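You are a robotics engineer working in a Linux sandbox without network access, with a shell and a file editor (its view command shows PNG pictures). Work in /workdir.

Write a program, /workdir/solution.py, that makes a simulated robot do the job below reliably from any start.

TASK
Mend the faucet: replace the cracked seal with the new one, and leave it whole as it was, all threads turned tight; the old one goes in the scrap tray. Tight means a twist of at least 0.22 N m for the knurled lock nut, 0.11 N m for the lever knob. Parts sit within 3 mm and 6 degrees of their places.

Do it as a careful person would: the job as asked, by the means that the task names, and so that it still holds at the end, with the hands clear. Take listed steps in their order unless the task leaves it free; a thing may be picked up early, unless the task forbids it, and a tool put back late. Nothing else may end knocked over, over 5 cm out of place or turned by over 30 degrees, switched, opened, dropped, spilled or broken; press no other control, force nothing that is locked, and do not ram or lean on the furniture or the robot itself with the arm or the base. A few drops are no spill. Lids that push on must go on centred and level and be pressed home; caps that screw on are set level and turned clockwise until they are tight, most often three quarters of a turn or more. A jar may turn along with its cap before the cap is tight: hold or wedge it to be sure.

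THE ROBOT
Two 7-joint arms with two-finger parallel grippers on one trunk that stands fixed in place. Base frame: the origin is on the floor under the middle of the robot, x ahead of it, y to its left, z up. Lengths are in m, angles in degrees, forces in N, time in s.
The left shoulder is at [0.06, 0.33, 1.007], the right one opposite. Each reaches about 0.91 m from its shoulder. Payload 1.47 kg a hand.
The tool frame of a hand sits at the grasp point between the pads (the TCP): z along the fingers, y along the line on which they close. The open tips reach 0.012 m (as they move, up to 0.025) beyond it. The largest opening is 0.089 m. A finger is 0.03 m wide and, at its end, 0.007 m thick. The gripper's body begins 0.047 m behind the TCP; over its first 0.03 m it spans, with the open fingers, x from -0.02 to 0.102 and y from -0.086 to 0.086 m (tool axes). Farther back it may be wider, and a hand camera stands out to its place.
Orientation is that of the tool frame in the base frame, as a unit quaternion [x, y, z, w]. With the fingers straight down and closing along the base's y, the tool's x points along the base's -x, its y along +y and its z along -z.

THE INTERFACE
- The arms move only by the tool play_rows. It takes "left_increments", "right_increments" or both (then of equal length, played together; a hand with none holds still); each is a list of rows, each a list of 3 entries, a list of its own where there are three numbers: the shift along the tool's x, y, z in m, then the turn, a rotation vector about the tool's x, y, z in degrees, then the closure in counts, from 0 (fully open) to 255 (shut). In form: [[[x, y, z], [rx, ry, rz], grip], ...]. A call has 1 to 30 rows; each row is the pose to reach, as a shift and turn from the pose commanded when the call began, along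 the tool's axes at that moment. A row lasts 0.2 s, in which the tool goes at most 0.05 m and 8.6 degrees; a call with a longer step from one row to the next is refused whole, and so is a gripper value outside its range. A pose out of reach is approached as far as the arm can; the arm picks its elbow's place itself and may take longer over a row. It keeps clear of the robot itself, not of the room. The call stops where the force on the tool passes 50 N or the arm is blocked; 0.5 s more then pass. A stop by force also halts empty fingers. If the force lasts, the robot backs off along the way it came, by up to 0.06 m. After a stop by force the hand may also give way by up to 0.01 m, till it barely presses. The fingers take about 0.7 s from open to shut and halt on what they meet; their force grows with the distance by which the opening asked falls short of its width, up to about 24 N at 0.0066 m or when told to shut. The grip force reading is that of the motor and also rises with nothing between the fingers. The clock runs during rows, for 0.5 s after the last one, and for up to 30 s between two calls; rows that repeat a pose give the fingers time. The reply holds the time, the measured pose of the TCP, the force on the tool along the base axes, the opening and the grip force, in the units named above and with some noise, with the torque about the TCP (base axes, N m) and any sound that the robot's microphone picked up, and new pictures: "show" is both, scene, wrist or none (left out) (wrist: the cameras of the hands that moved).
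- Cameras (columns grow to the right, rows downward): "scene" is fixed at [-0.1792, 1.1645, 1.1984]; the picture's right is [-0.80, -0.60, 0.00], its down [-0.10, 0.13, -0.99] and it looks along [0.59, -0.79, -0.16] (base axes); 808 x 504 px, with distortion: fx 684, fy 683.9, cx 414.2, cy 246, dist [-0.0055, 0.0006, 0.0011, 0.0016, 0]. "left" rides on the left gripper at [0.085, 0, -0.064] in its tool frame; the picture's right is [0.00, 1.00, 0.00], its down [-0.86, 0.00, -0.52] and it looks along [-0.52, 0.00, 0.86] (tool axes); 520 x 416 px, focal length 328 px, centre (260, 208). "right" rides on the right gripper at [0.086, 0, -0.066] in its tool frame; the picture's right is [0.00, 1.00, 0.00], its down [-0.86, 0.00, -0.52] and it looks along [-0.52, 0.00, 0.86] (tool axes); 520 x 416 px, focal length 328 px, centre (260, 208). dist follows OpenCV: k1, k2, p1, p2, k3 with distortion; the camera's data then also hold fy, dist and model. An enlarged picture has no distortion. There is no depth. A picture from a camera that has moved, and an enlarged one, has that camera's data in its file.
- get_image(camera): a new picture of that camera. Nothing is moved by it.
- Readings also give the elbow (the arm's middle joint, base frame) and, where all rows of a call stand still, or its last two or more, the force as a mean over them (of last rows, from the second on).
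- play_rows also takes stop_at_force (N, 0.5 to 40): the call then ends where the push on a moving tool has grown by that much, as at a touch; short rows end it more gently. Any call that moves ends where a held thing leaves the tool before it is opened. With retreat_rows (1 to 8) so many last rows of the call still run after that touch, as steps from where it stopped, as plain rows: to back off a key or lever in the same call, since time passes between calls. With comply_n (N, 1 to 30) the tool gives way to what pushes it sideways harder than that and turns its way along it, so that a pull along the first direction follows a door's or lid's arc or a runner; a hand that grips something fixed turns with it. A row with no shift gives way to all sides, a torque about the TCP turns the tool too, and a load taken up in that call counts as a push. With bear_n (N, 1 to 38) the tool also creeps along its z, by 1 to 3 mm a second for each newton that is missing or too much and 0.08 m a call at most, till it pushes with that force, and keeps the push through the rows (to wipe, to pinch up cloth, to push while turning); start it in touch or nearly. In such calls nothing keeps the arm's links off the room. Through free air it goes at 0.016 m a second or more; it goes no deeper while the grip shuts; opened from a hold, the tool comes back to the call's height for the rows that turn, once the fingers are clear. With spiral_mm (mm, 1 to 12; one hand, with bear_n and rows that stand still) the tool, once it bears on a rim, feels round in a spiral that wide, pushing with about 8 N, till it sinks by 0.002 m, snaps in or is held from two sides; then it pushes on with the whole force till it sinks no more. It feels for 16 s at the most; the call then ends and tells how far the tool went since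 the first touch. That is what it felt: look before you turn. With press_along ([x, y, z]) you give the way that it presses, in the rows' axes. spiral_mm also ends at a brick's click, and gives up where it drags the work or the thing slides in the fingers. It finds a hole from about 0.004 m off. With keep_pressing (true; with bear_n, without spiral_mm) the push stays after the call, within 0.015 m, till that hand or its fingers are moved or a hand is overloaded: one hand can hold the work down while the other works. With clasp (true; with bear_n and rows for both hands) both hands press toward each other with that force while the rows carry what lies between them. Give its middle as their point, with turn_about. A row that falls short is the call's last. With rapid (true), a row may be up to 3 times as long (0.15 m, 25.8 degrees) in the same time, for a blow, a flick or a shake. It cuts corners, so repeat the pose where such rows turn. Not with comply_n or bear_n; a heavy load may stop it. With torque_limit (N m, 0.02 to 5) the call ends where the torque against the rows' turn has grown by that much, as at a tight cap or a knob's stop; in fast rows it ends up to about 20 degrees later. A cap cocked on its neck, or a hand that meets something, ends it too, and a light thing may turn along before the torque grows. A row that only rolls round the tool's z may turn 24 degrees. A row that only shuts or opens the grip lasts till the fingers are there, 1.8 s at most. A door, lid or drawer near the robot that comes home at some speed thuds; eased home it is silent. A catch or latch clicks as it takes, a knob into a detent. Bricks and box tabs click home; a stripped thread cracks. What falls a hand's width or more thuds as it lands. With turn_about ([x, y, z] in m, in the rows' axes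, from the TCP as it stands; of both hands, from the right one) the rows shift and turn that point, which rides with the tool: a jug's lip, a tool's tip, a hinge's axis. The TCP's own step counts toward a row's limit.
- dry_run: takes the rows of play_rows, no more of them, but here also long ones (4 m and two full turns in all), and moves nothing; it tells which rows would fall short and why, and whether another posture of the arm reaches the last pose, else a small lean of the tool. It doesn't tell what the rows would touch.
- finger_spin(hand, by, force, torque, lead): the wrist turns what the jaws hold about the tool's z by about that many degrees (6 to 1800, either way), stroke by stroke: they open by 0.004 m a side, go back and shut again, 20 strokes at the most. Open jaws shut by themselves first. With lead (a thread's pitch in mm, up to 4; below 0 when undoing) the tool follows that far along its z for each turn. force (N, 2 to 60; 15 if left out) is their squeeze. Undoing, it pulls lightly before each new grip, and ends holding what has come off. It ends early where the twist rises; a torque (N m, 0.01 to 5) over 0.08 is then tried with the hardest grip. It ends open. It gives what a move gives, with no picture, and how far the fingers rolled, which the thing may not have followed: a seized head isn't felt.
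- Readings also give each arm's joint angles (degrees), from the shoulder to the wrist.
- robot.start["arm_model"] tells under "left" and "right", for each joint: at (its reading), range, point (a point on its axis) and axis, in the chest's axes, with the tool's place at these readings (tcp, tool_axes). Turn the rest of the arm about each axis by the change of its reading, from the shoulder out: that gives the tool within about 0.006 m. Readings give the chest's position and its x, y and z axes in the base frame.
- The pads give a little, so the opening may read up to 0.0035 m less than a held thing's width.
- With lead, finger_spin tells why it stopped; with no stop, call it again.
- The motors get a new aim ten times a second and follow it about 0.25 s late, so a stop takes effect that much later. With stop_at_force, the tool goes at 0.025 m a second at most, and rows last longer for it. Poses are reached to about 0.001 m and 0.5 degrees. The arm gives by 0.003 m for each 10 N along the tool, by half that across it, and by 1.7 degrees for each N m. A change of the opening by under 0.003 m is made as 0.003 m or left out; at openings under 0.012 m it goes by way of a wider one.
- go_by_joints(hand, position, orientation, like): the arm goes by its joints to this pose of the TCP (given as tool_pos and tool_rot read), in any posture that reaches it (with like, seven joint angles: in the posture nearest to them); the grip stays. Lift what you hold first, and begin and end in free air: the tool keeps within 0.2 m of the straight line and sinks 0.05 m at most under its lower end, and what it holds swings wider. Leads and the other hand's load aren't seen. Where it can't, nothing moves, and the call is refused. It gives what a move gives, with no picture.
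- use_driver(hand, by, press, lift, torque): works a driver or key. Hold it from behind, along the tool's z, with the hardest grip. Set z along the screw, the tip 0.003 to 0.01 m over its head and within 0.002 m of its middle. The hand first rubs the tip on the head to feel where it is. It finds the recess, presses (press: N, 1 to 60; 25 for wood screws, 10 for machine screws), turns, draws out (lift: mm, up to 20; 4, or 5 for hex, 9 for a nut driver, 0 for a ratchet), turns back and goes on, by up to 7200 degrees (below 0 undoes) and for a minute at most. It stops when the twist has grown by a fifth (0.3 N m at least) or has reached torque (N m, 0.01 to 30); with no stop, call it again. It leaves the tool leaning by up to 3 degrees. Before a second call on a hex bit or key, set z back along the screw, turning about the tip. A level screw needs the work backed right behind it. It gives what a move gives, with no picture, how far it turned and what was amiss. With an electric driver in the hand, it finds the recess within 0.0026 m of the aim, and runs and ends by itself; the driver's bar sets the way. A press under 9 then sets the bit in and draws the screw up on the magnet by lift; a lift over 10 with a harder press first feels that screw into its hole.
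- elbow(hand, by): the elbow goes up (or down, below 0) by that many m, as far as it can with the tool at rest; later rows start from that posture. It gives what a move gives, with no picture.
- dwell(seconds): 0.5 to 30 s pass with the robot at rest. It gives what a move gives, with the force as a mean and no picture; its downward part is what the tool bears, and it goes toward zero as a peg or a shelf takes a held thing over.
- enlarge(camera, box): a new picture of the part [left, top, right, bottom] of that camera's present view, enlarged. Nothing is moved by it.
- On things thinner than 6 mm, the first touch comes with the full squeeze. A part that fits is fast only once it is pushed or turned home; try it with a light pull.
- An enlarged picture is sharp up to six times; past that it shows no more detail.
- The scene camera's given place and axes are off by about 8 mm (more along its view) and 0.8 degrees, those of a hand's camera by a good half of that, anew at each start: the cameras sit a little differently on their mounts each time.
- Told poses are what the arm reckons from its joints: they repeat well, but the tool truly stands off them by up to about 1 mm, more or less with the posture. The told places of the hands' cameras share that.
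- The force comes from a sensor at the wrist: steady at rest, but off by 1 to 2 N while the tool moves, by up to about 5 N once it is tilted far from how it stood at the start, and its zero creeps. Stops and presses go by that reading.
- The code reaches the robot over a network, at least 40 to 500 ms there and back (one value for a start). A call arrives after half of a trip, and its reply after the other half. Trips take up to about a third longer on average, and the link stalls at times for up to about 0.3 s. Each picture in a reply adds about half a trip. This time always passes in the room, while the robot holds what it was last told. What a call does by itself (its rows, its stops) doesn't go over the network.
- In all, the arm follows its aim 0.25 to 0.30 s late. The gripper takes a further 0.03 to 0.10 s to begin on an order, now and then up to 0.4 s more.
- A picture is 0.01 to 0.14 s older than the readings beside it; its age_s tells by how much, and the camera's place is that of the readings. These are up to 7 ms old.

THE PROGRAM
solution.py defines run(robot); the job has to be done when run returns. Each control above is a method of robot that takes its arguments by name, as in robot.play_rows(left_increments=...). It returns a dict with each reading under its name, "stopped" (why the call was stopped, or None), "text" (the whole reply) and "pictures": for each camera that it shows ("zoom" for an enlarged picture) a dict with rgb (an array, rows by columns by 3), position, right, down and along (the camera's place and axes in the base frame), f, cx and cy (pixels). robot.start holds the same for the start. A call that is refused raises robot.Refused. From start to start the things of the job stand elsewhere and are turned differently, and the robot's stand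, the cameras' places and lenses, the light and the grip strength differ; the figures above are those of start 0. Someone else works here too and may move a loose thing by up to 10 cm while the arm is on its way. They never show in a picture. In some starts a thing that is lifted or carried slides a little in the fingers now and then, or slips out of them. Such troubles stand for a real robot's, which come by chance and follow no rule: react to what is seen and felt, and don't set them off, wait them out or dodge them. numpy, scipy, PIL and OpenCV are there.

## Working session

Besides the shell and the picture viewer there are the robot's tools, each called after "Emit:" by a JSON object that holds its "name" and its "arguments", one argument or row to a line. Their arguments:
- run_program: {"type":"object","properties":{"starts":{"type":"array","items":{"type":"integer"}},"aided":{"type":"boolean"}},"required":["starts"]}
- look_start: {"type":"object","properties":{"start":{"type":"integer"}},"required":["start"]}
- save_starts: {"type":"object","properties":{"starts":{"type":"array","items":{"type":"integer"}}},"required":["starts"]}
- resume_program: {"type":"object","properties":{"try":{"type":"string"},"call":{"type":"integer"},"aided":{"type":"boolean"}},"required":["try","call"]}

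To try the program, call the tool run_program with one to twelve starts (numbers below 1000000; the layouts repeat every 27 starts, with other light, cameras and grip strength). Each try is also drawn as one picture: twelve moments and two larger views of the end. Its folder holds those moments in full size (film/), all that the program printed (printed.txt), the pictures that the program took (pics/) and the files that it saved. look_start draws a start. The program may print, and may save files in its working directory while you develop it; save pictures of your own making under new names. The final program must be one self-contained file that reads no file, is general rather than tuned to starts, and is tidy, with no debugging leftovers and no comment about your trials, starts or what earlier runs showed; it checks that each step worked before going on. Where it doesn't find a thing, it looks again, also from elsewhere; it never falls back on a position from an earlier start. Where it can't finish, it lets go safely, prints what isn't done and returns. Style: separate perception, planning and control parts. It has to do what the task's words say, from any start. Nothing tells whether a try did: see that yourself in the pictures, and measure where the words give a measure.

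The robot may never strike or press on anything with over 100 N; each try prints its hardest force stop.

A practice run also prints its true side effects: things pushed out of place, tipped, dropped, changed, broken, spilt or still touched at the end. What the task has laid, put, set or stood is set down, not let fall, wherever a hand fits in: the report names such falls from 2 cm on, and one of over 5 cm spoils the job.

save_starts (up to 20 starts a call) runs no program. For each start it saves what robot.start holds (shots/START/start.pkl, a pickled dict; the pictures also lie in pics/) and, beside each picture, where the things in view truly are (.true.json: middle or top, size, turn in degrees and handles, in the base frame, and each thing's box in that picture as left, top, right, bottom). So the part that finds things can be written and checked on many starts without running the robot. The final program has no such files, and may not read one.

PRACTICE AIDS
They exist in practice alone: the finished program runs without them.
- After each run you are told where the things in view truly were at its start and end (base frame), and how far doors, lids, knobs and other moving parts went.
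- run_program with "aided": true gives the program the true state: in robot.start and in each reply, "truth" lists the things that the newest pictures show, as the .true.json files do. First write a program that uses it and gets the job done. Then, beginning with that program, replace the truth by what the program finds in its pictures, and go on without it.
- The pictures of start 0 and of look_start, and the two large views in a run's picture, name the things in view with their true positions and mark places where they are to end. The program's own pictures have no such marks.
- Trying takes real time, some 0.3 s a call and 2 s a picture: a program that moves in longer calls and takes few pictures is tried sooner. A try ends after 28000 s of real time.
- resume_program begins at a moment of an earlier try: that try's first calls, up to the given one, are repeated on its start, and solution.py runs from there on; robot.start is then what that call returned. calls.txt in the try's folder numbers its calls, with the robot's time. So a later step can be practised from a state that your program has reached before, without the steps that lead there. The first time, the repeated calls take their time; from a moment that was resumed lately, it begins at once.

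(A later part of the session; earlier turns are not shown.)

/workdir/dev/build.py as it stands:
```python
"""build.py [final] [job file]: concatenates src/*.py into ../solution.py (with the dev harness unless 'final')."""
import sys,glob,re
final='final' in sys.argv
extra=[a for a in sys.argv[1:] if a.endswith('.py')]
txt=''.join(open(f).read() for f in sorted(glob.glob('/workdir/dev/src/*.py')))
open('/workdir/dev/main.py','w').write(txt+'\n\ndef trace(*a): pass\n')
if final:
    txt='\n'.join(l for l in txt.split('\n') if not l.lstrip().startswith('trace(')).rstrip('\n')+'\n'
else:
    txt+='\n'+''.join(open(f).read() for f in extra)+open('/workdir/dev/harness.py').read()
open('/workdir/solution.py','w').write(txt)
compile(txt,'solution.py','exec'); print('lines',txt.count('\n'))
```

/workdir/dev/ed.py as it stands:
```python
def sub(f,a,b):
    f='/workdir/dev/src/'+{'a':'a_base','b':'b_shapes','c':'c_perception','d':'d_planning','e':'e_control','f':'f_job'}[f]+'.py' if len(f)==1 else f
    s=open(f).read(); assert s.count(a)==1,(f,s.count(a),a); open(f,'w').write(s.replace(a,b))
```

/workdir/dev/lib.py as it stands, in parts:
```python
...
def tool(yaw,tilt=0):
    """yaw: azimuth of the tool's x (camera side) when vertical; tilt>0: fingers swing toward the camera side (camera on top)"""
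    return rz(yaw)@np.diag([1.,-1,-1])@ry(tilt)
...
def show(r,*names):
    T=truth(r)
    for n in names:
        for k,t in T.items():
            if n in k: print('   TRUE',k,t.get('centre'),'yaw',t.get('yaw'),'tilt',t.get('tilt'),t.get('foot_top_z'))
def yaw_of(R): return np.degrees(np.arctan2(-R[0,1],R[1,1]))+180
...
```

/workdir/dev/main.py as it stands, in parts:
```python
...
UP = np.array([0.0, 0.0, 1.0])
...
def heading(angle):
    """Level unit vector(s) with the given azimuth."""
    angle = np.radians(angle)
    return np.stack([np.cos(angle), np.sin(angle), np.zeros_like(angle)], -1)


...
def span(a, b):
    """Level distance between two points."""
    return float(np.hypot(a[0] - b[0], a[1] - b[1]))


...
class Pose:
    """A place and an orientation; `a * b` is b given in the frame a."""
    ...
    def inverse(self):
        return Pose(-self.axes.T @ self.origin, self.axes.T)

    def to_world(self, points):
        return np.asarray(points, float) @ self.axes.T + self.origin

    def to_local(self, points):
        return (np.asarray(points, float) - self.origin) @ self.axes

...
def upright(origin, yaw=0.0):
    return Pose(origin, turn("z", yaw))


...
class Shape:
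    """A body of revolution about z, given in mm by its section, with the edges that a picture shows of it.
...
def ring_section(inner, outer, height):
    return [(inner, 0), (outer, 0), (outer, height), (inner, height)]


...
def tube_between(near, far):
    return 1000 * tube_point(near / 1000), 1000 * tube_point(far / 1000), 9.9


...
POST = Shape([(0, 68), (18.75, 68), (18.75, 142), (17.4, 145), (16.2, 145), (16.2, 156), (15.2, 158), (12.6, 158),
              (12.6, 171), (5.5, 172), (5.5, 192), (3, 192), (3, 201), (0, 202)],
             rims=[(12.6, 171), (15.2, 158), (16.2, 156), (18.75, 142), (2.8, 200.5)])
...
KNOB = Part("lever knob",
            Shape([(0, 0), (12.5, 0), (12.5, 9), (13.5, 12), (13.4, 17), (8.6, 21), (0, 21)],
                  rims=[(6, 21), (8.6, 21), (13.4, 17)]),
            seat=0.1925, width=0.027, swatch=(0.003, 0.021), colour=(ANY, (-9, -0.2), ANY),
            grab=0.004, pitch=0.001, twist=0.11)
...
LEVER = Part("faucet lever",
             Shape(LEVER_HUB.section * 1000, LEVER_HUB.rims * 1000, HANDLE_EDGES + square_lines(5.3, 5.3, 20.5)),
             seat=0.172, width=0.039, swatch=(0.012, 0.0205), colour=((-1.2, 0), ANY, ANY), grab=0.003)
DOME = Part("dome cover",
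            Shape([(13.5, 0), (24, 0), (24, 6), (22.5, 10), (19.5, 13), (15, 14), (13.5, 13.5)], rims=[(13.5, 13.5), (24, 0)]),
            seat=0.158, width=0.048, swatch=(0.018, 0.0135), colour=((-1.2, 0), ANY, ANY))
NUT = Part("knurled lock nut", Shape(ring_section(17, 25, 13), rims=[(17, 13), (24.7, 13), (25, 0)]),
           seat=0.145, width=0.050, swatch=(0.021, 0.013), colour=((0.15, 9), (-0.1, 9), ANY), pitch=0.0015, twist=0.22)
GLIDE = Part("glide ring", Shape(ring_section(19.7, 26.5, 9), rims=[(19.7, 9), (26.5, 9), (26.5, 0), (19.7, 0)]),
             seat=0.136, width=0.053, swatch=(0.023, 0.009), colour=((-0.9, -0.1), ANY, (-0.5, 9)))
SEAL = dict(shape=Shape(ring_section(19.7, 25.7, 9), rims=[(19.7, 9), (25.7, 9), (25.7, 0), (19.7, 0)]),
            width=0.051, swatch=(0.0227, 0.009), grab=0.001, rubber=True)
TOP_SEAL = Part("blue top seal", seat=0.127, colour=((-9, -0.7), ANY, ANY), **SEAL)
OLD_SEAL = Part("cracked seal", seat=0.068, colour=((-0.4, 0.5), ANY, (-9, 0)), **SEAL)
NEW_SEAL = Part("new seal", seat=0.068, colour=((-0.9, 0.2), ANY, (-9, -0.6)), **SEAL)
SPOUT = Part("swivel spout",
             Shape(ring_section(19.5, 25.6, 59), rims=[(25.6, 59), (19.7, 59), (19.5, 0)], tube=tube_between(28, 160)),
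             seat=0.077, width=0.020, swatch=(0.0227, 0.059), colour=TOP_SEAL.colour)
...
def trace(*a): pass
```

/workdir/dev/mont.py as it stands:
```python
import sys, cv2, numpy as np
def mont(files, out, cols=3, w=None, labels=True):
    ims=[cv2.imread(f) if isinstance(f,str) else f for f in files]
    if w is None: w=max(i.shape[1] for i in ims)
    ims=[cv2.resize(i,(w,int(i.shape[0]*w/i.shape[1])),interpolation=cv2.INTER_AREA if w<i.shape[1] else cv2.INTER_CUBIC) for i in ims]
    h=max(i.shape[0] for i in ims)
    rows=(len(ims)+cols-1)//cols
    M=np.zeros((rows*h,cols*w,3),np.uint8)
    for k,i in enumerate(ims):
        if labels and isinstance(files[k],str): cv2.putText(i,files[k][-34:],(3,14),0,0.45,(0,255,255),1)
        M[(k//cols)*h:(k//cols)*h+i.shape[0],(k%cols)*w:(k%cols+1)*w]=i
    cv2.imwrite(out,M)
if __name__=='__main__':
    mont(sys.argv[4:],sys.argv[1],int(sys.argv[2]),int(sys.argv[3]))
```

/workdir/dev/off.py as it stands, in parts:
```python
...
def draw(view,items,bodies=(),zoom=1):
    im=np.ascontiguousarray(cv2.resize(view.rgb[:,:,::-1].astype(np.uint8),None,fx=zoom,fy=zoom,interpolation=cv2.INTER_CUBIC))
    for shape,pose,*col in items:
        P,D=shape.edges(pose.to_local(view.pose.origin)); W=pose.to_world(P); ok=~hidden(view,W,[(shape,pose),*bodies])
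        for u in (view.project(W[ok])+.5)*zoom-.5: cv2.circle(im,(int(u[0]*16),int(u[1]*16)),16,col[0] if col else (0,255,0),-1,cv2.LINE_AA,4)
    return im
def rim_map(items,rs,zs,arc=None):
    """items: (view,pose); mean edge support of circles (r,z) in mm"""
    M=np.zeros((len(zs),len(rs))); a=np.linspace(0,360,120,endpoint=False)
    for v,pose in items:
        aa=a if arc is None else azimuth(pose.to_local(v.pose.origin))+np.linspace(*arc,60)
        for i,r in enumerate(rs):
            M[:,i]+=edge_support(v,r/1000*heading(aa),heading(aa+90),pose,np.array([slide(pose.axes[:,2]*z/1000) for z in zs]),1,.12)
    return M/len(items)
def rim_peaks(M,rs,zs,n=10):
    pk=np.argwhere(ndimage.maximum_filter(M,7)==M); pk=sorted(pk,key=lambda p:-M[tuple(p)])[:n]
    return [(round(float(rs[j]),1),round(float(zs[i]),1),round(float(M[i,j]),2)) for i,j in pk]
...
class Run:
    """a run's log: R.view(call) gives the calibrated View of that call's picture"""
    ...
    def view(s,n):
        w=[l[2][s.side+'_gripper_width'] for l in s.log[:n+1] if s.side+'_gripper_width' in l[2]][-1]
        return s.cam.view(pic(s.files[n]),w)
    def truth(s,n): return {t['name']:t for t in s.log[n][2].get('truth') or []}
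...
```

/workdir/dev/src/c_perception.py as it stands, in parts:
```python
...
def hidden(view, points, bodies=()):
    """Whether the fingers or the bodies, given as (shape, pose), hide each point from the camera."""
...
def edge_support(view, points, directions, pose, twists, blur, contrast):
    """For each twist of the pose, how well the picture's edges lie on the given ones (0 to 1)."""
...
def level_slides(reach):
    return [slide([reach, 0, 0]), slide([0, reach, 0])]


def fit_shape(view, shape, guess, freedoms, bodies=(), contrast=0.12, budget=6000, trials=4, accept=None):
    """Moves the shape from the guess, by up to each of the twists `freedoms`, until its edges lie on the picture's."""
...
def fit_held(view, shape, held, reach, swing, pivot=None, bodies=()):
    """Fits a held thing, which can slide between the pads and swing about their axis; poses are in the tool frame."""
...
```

View /workdir/dev/m.png

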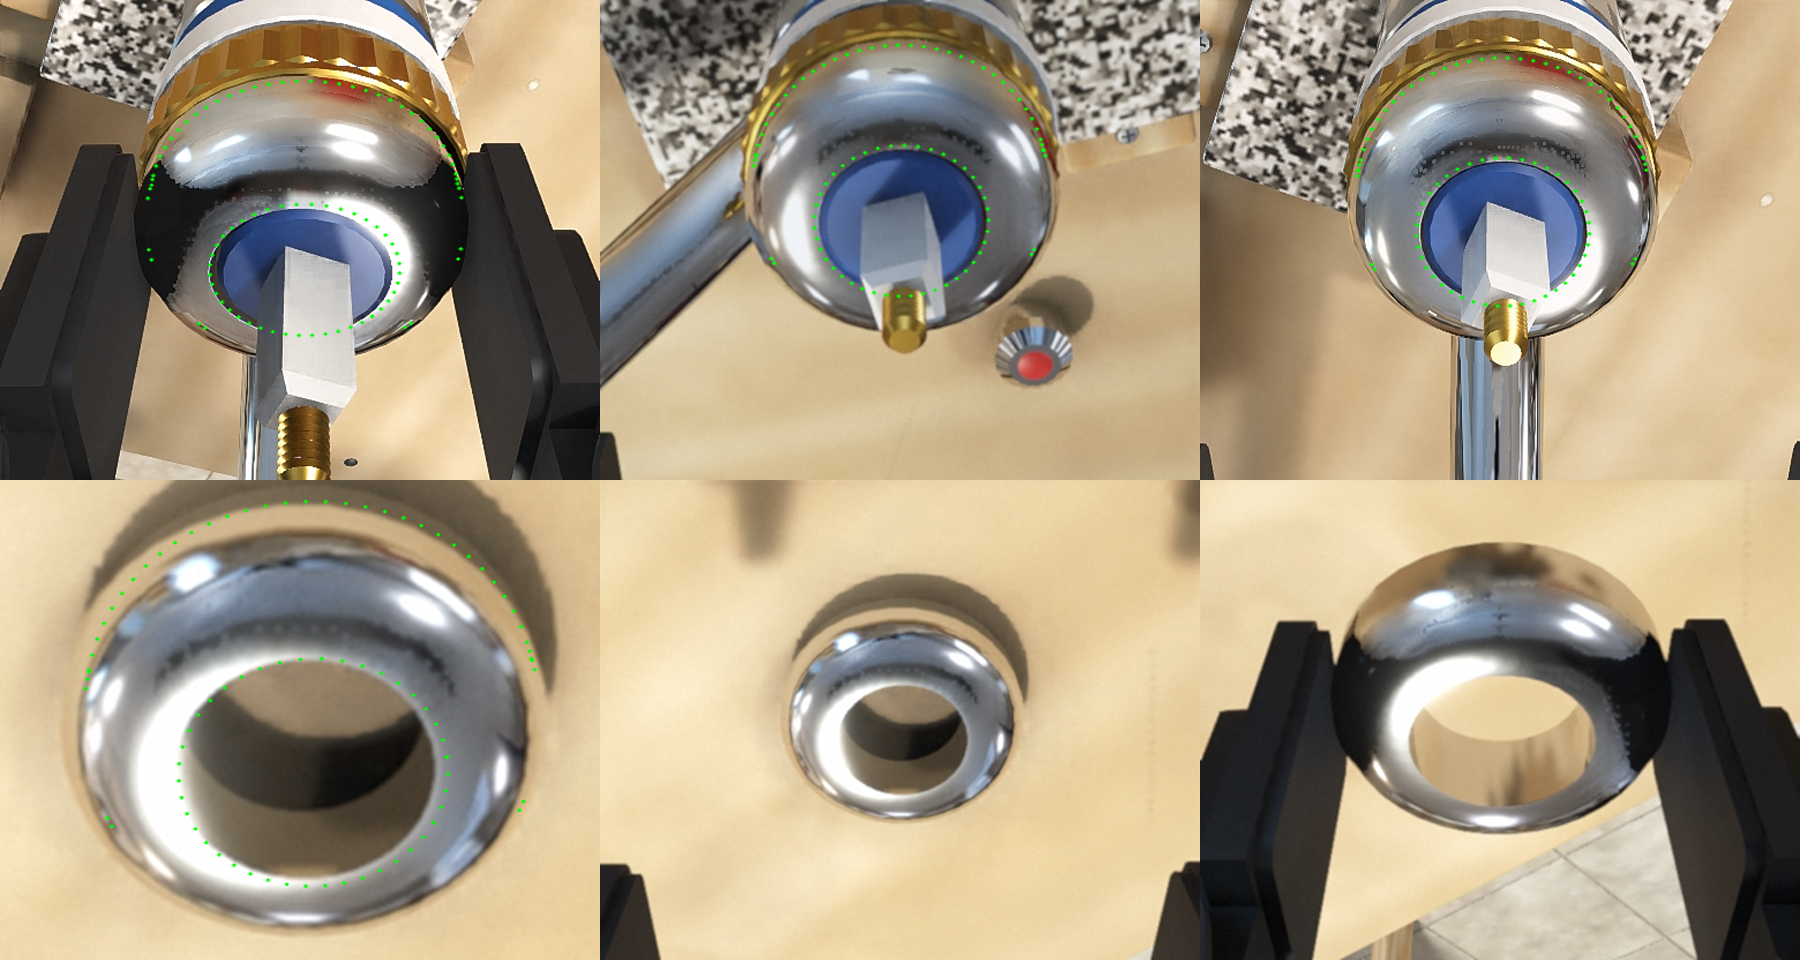

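```bash
cd /workdir/dev; cat >> off.py <<'E'
def known_views(runs,part):
    """(kind,view,pose) with the part at a known height"""
    out=[]
    for R in runs:
        txt=open(R.dir+'/trace.txt').read().split('\n'); last=None
        for i,l in enumerate(txt):
            m=re.match(rf'\[(\d+) \d+s\] lying {part.name} <\[(.*?)\] yaw (\S+) .*> (\S+) True',l)
            if m and int(m[1])>45: last=upright(np.array(m[2].split(),float),float(m[3])); out.append(('far',R.view(int(m[1])),last))
            m=re.match(rf'\[(\d+) \d+s\] grip {part.name}',l)
            if m:
                n=int(m[1])+1
                if any(x.startswith(f'[{n} ') and 'held' in x for x in txt[i:i+9]):
                    v=R.view(n)
                    if v.tool.origin[2]<.8: out.append(('near',v,last))
    return out
E
cat > t1.py <<'E'
from off import *
runs=[Run('039_start6'),Run('039_start3'),Run('039_start1')]
cand={KNOB:[(5.8,21.4),(8.8,21.1),(13.4,17),(12.2,0)],LEVER:[(17,20.6),(19.9,17),(19.9,0)],DOME:[(12.9,14),(12.9,0),(24.9,0)],NUT:[(17,13.2),(25.2,13.2),(17,0),(25.6,0)],GLIDE:[(19.6,9),(26.7,9),(26.7,0),(19.6,0)],NEW_SEAL:[(19.6,9),(25.5,9),(25.5,0),(19.6,0)]}
for part,rims in cand.items():
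    X=known_views(runs,part); X=[x for x in X if x[0]=='near' and not part.rubber][:4]+[x for x in X if x[0]=='far'][:6]
    sec=part.shape.section*1000
    if part is DOME: sec=np.array([(12.9,0),(24.9,0),(24.9,5),(24,8.8),(22,11.5),(18,13.6),(12.9,14)])
    body=Shape(sec); 
    for it in range(2):
        sh=Shape(sec,rims); P=[fit_shape(v,sh,p,level_slides(.002)).pose for k,v,p in X]
        new=[];rep=[]
        for r,z in rims:
            rs=r+np.arange(-1,1.01,.05); tot={}
            for (k,v,_),p in zip(X,P):
                a=np.linspace(0,360,160,endpoint=False); ok=~hidden(v,p.to_world((r+(.5 if r>=part.shape.radius*900 else -.5)*(z<1))/1000*heading(a)+UP*z/1000),[(body,p)]); a=a[ok]
                if len(a)>10: tot.setdefault(k,[]).append([edge_support(v,q/1000*heading(a)+UP*z/1000,heading(a+90),p,np.zeros((1,6)),1,.12)[0] for q in rs])
            m={k:np.mean(t,0) for k,t in tot.items()}; b=rs[np.argmax(sum(m.values()))]; new.append((round(b,2),z)); rep.append({k:(round(rs[t.argmax()],2),round(t.max(),2)) for k,t in m.items()})
        rims=new
    print(part.name,rims); print('    ',rep)
# squeezed seal
X=[x for x in known_views(runs,NEW_SEAL) if x[0]=='near']
ims=[]
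for k,v,p in X[::2]:
    q=v.tool.to_local(p.origin); p=upright(v.tool.to_world([q[0],0,q[2]]),v.tool.yaw); best=(0,)
    for sx in np.arange(1,1.3,.04):
        for sy in np.arange(.7,.9,.03):
            f=fit_shape(v,Shape(SEAL['shape'].section*1000,SEAL['shape'].rims*1000,stretch=(sx,sy,1)),p,level_slides(.0015),trials=1); best=max(best,(f.score,sx,sy,f),key=lambda b:b[0])
    print(v.opening,np.round(best[:3],2),(best[3].pose.origin-p.origin)*1000); ims.append(draw(v,[(Shape(SEAL['shape'].section*1000,SEAL['shape'].rims*1000,stretch=(best[1],best[2],1)),best[3].pose)]))
mont(ims,'m.png',3,520)
E
time python3 t1.py
```

```text
lever knob [(5.85, 21.4), (8.7, 21.1), (13.3, 17), (10.75, 0)]
     [{'near': (5.85, 0.74), 'far': (5.85, 0.74)}, {'near': (8.8, 0.55), 'far': (8.6, 0.42)}, {'near': (13.3, 0.34), 'far': (13.35, 0.39)}, {}]
faucet lever [(16.9, 20.6), (19.9, 17), (19.6, 0)]
     [{'near': (16.9, 0.68), 'far': (16.9, 0.58)}, {'near': (19.9, 0.44), 'far': (19.9, 0.51)}, {'near': (19.6, 0.4), 'far': (19.65, 0.27)}]
dome cover [(12.95, 14), (12.85, 0), (24.9, 0)]
     [{'near': (13.0, 0.69), 'far': (12.9, 0.72)}, {}, {'near': (24.9, 0.61), 'far': (24.9, 0.44)}]
knurled lock nut [(17.0, 13.2), (25.35, 13.2), (18.2, 0), (25.7, 0)]
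     [{'near': (17.0, 0.71), 'far': (17.05, 0.65)}, {'near': (25.35, 0.71), 'far': (25.4, 0.66)}, {'near': (18.2, 0.8)}, {'near': (25.6, 0.48), 'far': (25.8, 0.41)}]
glide ring [(19.3, 9), (26.8, 9), (26.5, 0), (20.75, 0)]
     [{'near': (19.3, 0.67), 'far': (19.35, 0.77)}, {'near': (26.75, 0.63), 'far': (26.9, 0.73)}, {'near': (26.2, 0.61), 'far': (26.6, 0.62)}, {'near': (20.85, 0.62), 'far': (20.5, 0.68)}]
new seal [(19.4, 9), (25.5, 9), (24.45, 0), (19.5, 0)]
     [{'far': (19.4, 0.69)}, {'far': (25.5, 0.7)}, {'far': (24.45, 0.8)}, {}]
0.0388 [0.36 1.   0.73] [-0.2349  0.2371  0.    ]
0.0388 [0.42 1.   0.76] [0.0649 0.0725 0.    ]
0.0388 [0.4  1.   0.73] [0.4481 0.2557 0.    ]
0.0391 [0.46 1.   0.73] [ 0.7735 -0.8063  0.    ]
0.0387 [0.4  1.   0.73] [0.6187 0.1365 0.    ]
0.0391 [0.41 1.   0.76] [0.5827 0.0908 0.    ]
real	0m10.482s
user	0m10.097s
sys	0m0.323s
```

View /workdir/dev/m.png

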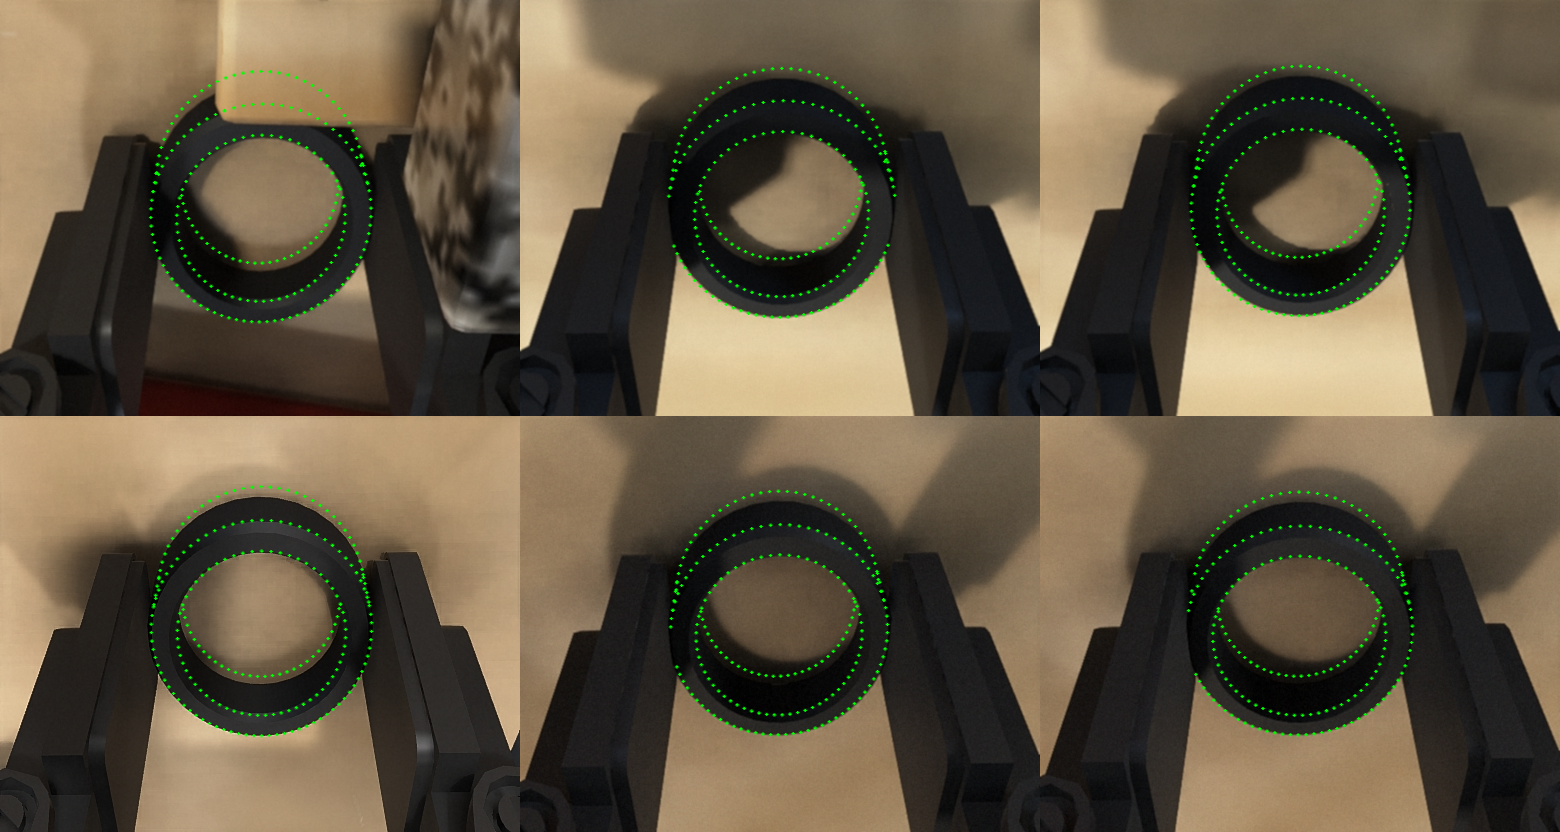

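```bash
cd /workdir/dev
python3 - <<'E'
from ed import sub
sub('b','''Shape([(0, 0), (12.5, 0), (12.5, 9), (13.5, 12), (13.4, 17), (8.6, 21), (0, 21)],
                  rims=[(6, 21), (8.6, 21), (13.4, 17)])''','''Shape([(0, 0), (12.2, 0), (12.2, 9), (13.3, 12), (13.3, 17), (8.75, 21.1), (0, 21.1)],
                  rims=[(5.85, 21.4), (8.75, 21.1), (13.3, 17)])''')
sub('b','DOT = Shape(rims=[(6, 0)])','DOT = Shape(rims=[(5.85, 0)])')
sub('b','Shape([(0, 0), (20, 0), (20, 17), (17, 20.5), (0, 20.5)], rims=[(17, 20.5), (20, 17), (20, 0)])','Shape([(0, 0), (19.7, 0), (19.9, 17), (16.9, 20.6), (0, 20.6)],\n                  rims=[(16.9, 20.6), (19.9, 17), (19.7, 0)])')
sub('b','Shape([(13.5, 0), (24, 0), (24, 6), (22.5, 10), (19.5, 13), (15, 14), (13.5, 13.5)], rims=[(13.5, 13.5), (24, 0)])','Shape([(12.95, 0), (24.9, 0), (24.9, 5), (24, 8.8), (22, 11.5), (18, 13.6), (12.95, 14)],\n                  rims=[(12.95, 14), (24.9, 0)])')
sub('b','Shape(ring_section(17, 25, 13), rims=[(17, 13), (24.7, 13), (25, 0)])','Shape(ring_section(17, 25.4, 13.2), rims=[(17, 13.2), (25.35, 13.2), (25.6, 0)])')
sub('b','Shape(ring_section(19.7, 26.5, 9), rims=[(19.7, 9), (26.5, 9), (26.5, 0), (19.7, 0)])','Shape(ring_section(19.3, 26.5, 9), rims=[(19.3, 9), (26.8, 9), (26.5, 0)])')
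sub('b','''SEAL = dict(shape=Shape(ring_section(19.7, 25.7, 9), rims=[(19.7, 9), (25.7, 9), (25.7, 0), (19.7, 0)]),
            width=0.051, swatch=(0.0227, 0.009), grab=0.001, rubber=True)''','''SEAL = dict(shape=seal_shape(), width=0.051, swatch=(0.0225, 0.009), grab=0.001, rubber=True)''')
sub('b','''def square_lines(''','''def seal_shape(width=0.0515):
    """A seal, squeezed to that width along y."""
    rims = [(25.5, 1.4), (25.5, 7.6), (19.4, 7.6), (19.4, 1.4)]
    section = [(20.8, 0), (24.1, 0), *rims[:2], (24.1, 9), (20.8, 9), *rims[2:]]
    return Shape(section, rims, stretch=(1, min(1, width / 0.0515), 1))


def square_lines(''')
sub('b','''SQUEEZED_SEAL = Shape(SEAL["shape"].section * 1000, SEAL["shape"].rims * 1000, stretch=(1.15, 0.75, 1))
''','')
sub('b','Shape(ring_section(19.5, 25.6, 59), rims=[(25.6, 59), (19.7, 59), (19.5, 0)], tube=tube_between(28, 160))','Shape(ring_section(19.5, 25.5, 57.6), rims=[(25.5, 57.6), (20.8, 59), (19.5, 0)],\n                   tube=tube_between(28, 160))')
E
python3 build.py; cat > t1.py <<'E'
from off import *
runs=[Run('039_start6'),Run('039_start3'),Run('039_start1')]
X=[]
for R in runs:
    txt=open(R.dir+'/trace.txt').read()
    for m in re.finditer(r'\[(\d+) \d+s\] held swivel spout .*world <\[(.*?)\] yaw (\S+) lean (\S+)>',txt):
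        n=int(m[1]); w=np.array(m[2].split(),float)
        if w[2]>.883 or (.803<w[2] and span(w,R.foot)>.05):
            v=R.view(n); t=R.truth(n); b=t['blue top seal']; s=t['swivel spout']
            g=upright(w,float(m[3])); bodies=[(POST,Pose(R.foot))]
            f=fit_held(v,SPOUT.shape,v.tool.inverse()*g,.004,6,None,bodies); p=v.tool*f.pose
            pitch=np.degrees(np.arcsin(p.axes[2,0]))
            print(R.dir[-6:],n,(p.to_world([0,0,.0545])-b['centre']).round(4)*1000,'pitch',round(pitch,1),'old',m[4],'true',s['tilt'],s['foot_top_z'],round(s['foot_top_z'][1]-b['centre'][2],3),round(f.score,2)); X.append((v,p))
rs=np.arange(17,28,.1); zs=np.arange(-3,62,.3)
M=rim_map(X,rs,zs); print(rim_peaks(M,rs,zs,8))
E
time python3 t1.py
```

```text
lines 1871
start6 321 [-0.2  1.1  1. ] pitch -1.6 old 0.7 true 1 [0.955, 1.062] 0.048 0.51
start6 328 [0.5 1.1 1.5] pitch -1.2 old 1.6 true 1 [0.823, 0.928] 0.048 0.57
start6 331 [ 0.2  0.2 -1.3] pitch 1.6 old 0.9 true 1 [0.807, 0.914] 0.051 0.49
start6 592 [0.3 1.  1.2] pitch -1.4 old 1.9 true 1 [0.818, 0.924] 0.048 0.54
start6 596 [-0.6  0.6  1. ] pitch -3.6 old 4.4 true 3 [0.956, 1.069] 0.048 0.53
start6 599 [0.4 1.2 0.7] pitch 2.4 old 2.4 true 2 [0.888, 0.998] 0.054 0.51
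start6 604 [-0.4  0.8  0.8] pitch -2.1 old 2.4 true 0 [0.885, 0.987] 0.047 0.56
start3 347 [0.3 1.5 0.3] pitch -2.7 old 2.6 true 0 [0.959, 1.062] 0.048 0.51
start3 350 [0.2 1.2 0.4] pitch 2.4 old 2.0 true 2 [0.826, 0.936] 0.055 0.54
start3 353 [0.2 1.  0. ] pitch 0.6 old 0.5 true 1 [0.809, 0.913] 0.049 0.57
start3 495 [0.7 1.1 1. ] pitch -1.2 old 1.4 true 2 [0.818, 0.925] 0.048 0.56
start3 500 [0.  1.  0.4] pitch 0.3 old 2.4 true 0 [0.963, 1.066] 0.047 0.54
start3 503 [ 1.   0.9 -0.2] pitch -2.2 old 2.3 true 2 [0.882, 0.992] 0.048 0.56
start1 368 [ 0.1 -1.2  1.2] pitch -1.7 old 3.9 true 1 [0.955, 1.062] 0.048 0.52
start1 371 [ 0.2 -0.4  0.9] pitch 2.8 old 5.3 true 3 [0.825, 0.937] 0.056 0.52
start1 375 [ 0.6 -0.9  1.2] pitch -2.2 old 2.2 true 2 [0.801, 0.91] 0.048 0.56
start1 381 [ 0.6 -0.6  1.4] pitch 0.5 old 0.6 true 1 [0.807, 0.911] 0.05 0.62
start1 640 [ 1.  -1.8  0.6] pitch 5.2 old 3.6 true 1 [0.819, 0.924] 0.047 0.48
start1 645 [ 0.7 -0.5  0.6] pitch -4.6 old 3.7 true 5 [0.948, 1.067] 0.049 0.52
start1 648 [-0.1 -0.6  0.9] pitch -1.1 old 1.3 true 1 [0.887, 0.992] 0.048 0.55
[(19.5, 57.6, 0.74), (19.6, 51.0, 0.69), (25.5, 57.9, 0.68), (20.0, 46.2, 0.62), (24.3, 61.2, 0.54), (20.7, 58.8, 0.49), (19.8, -0.9, 0.46), (19.4, 61.8, 0.4)]
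real	0m20.648s
user	0m17.504s
sys	0m0.941s
```

```bash
cd /workdir/dev; cat > t1.py <<'E'
from off import *
runs=[Run('039_start6'),Run('039_start3'),Run('039_start1')]
X=[]
for R in runs:
    txt=open(R.dir+'/trace.txt').read()
    for m in re.finditer(r'\[(\d+) \d+s\] held swivel spout .*world <\[(.*?)\] yaw (\S+) lean (\S+)>',txt):
        n=int(m[1]); w=np.array(m[2].split(),float)
        if w[2]>.883 or (.803<w[2] and span(w,R.foot)>.05):
            v=R.view(n); t=R.truth(n); b=t['blue top seal']; s=t['swivel spout']
            lo,hi=s['foot_top_z']; tp=np.degrees((hi-lo-.102)/.218)*(1 if hi-b['centre'][2]>.0487 else -1)
            X.append((R,v,upright(w,float(m[3])),tp,np.array(b['centre'])))
print(np.round([x[3] for x in X],1))
for rims in ([(25.6,57.6),(19.5,57.6),(19.6,0)],[(25.7,57.6),(19.6,57.6),(19.6,50.5),(19.6,0)],[(25.7,57.6),(19.6,57.6),(19.6,50),(19.6,0),(19.6,0)]):
  for tube in (tube_between(28,160),):
    sh=Shape(ring_section(19.5,25.5,57.6),rims,tube=tube); E=[]
    for R,v,g,tp,c in X:
        f=fit_held(v,sh,v.tool.inverse()*g,.004,6,None,[(POST,Pose(R.foot))]); p=v.tool*f.pose
        E.append([np.degrees(np.arcsin(p.axes[2,0]))-tp,(p.to_world([0,0,.0545])-c)[2]*1000,f.score])
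    E=np.array(E); print(rims,E[:,0].round(1),E.mean(0),E.std(0))
E
time python3 t1.py
```

```text
[-1.3 -0.8  1.3 -1.1 -2.9  2.1  0.  -0.3  2.1  0.5 -1.3 -0.3 -2.1 -1.3  2.6 -1.8  0.5 -0.8  4.5 -0.8]
[(25.6, 57.6), (19.5, 57.6), (19.6, 0)] [-0.3 -0.3 -0.2 -0.2 -0.6  0.4 -2.  -0.3  0.2  0.1  0.3  0.5  0.1 -0.2  0.2 -0.3  0.2  4.8 -8.9  0.3] [-0.3117  0.8521  0.6514] [2.2885 0.4501 0.0349]
[(25.7, 57.6), (19.6, 57.6), (19.6, 50.5), (19.6, 0)] [-0.2 -0.3 -0.2 -0.2 -0.5  0.4 -2.  -0.2  0.3  0.1  0.3  0.6 -0.  -0.2  0.2 -0.2  0.1  2.  -8.9  0. ] [-0.4489  0.5911  0.6559] [2.0539 0.4639 0.0301]
[(25.7, 57.6), (19.6, 57.6), (19.6, 50), (19.6, 0), (19.6, 0)] [-0.3 -0.3 -0.2 -0.2 -0.5  4.8 -2.  -0.2  0.4  0.2  0.3  0.6  0.1 -0.2  0.3 -0.2  0.2  4.8 -8.8  0. ] [-0.0582  0.7356  0.6125] [2.5348 0.4602 0.0399]
real	0m21.813s
user	0m19.034s
sys	0m1.694s
```

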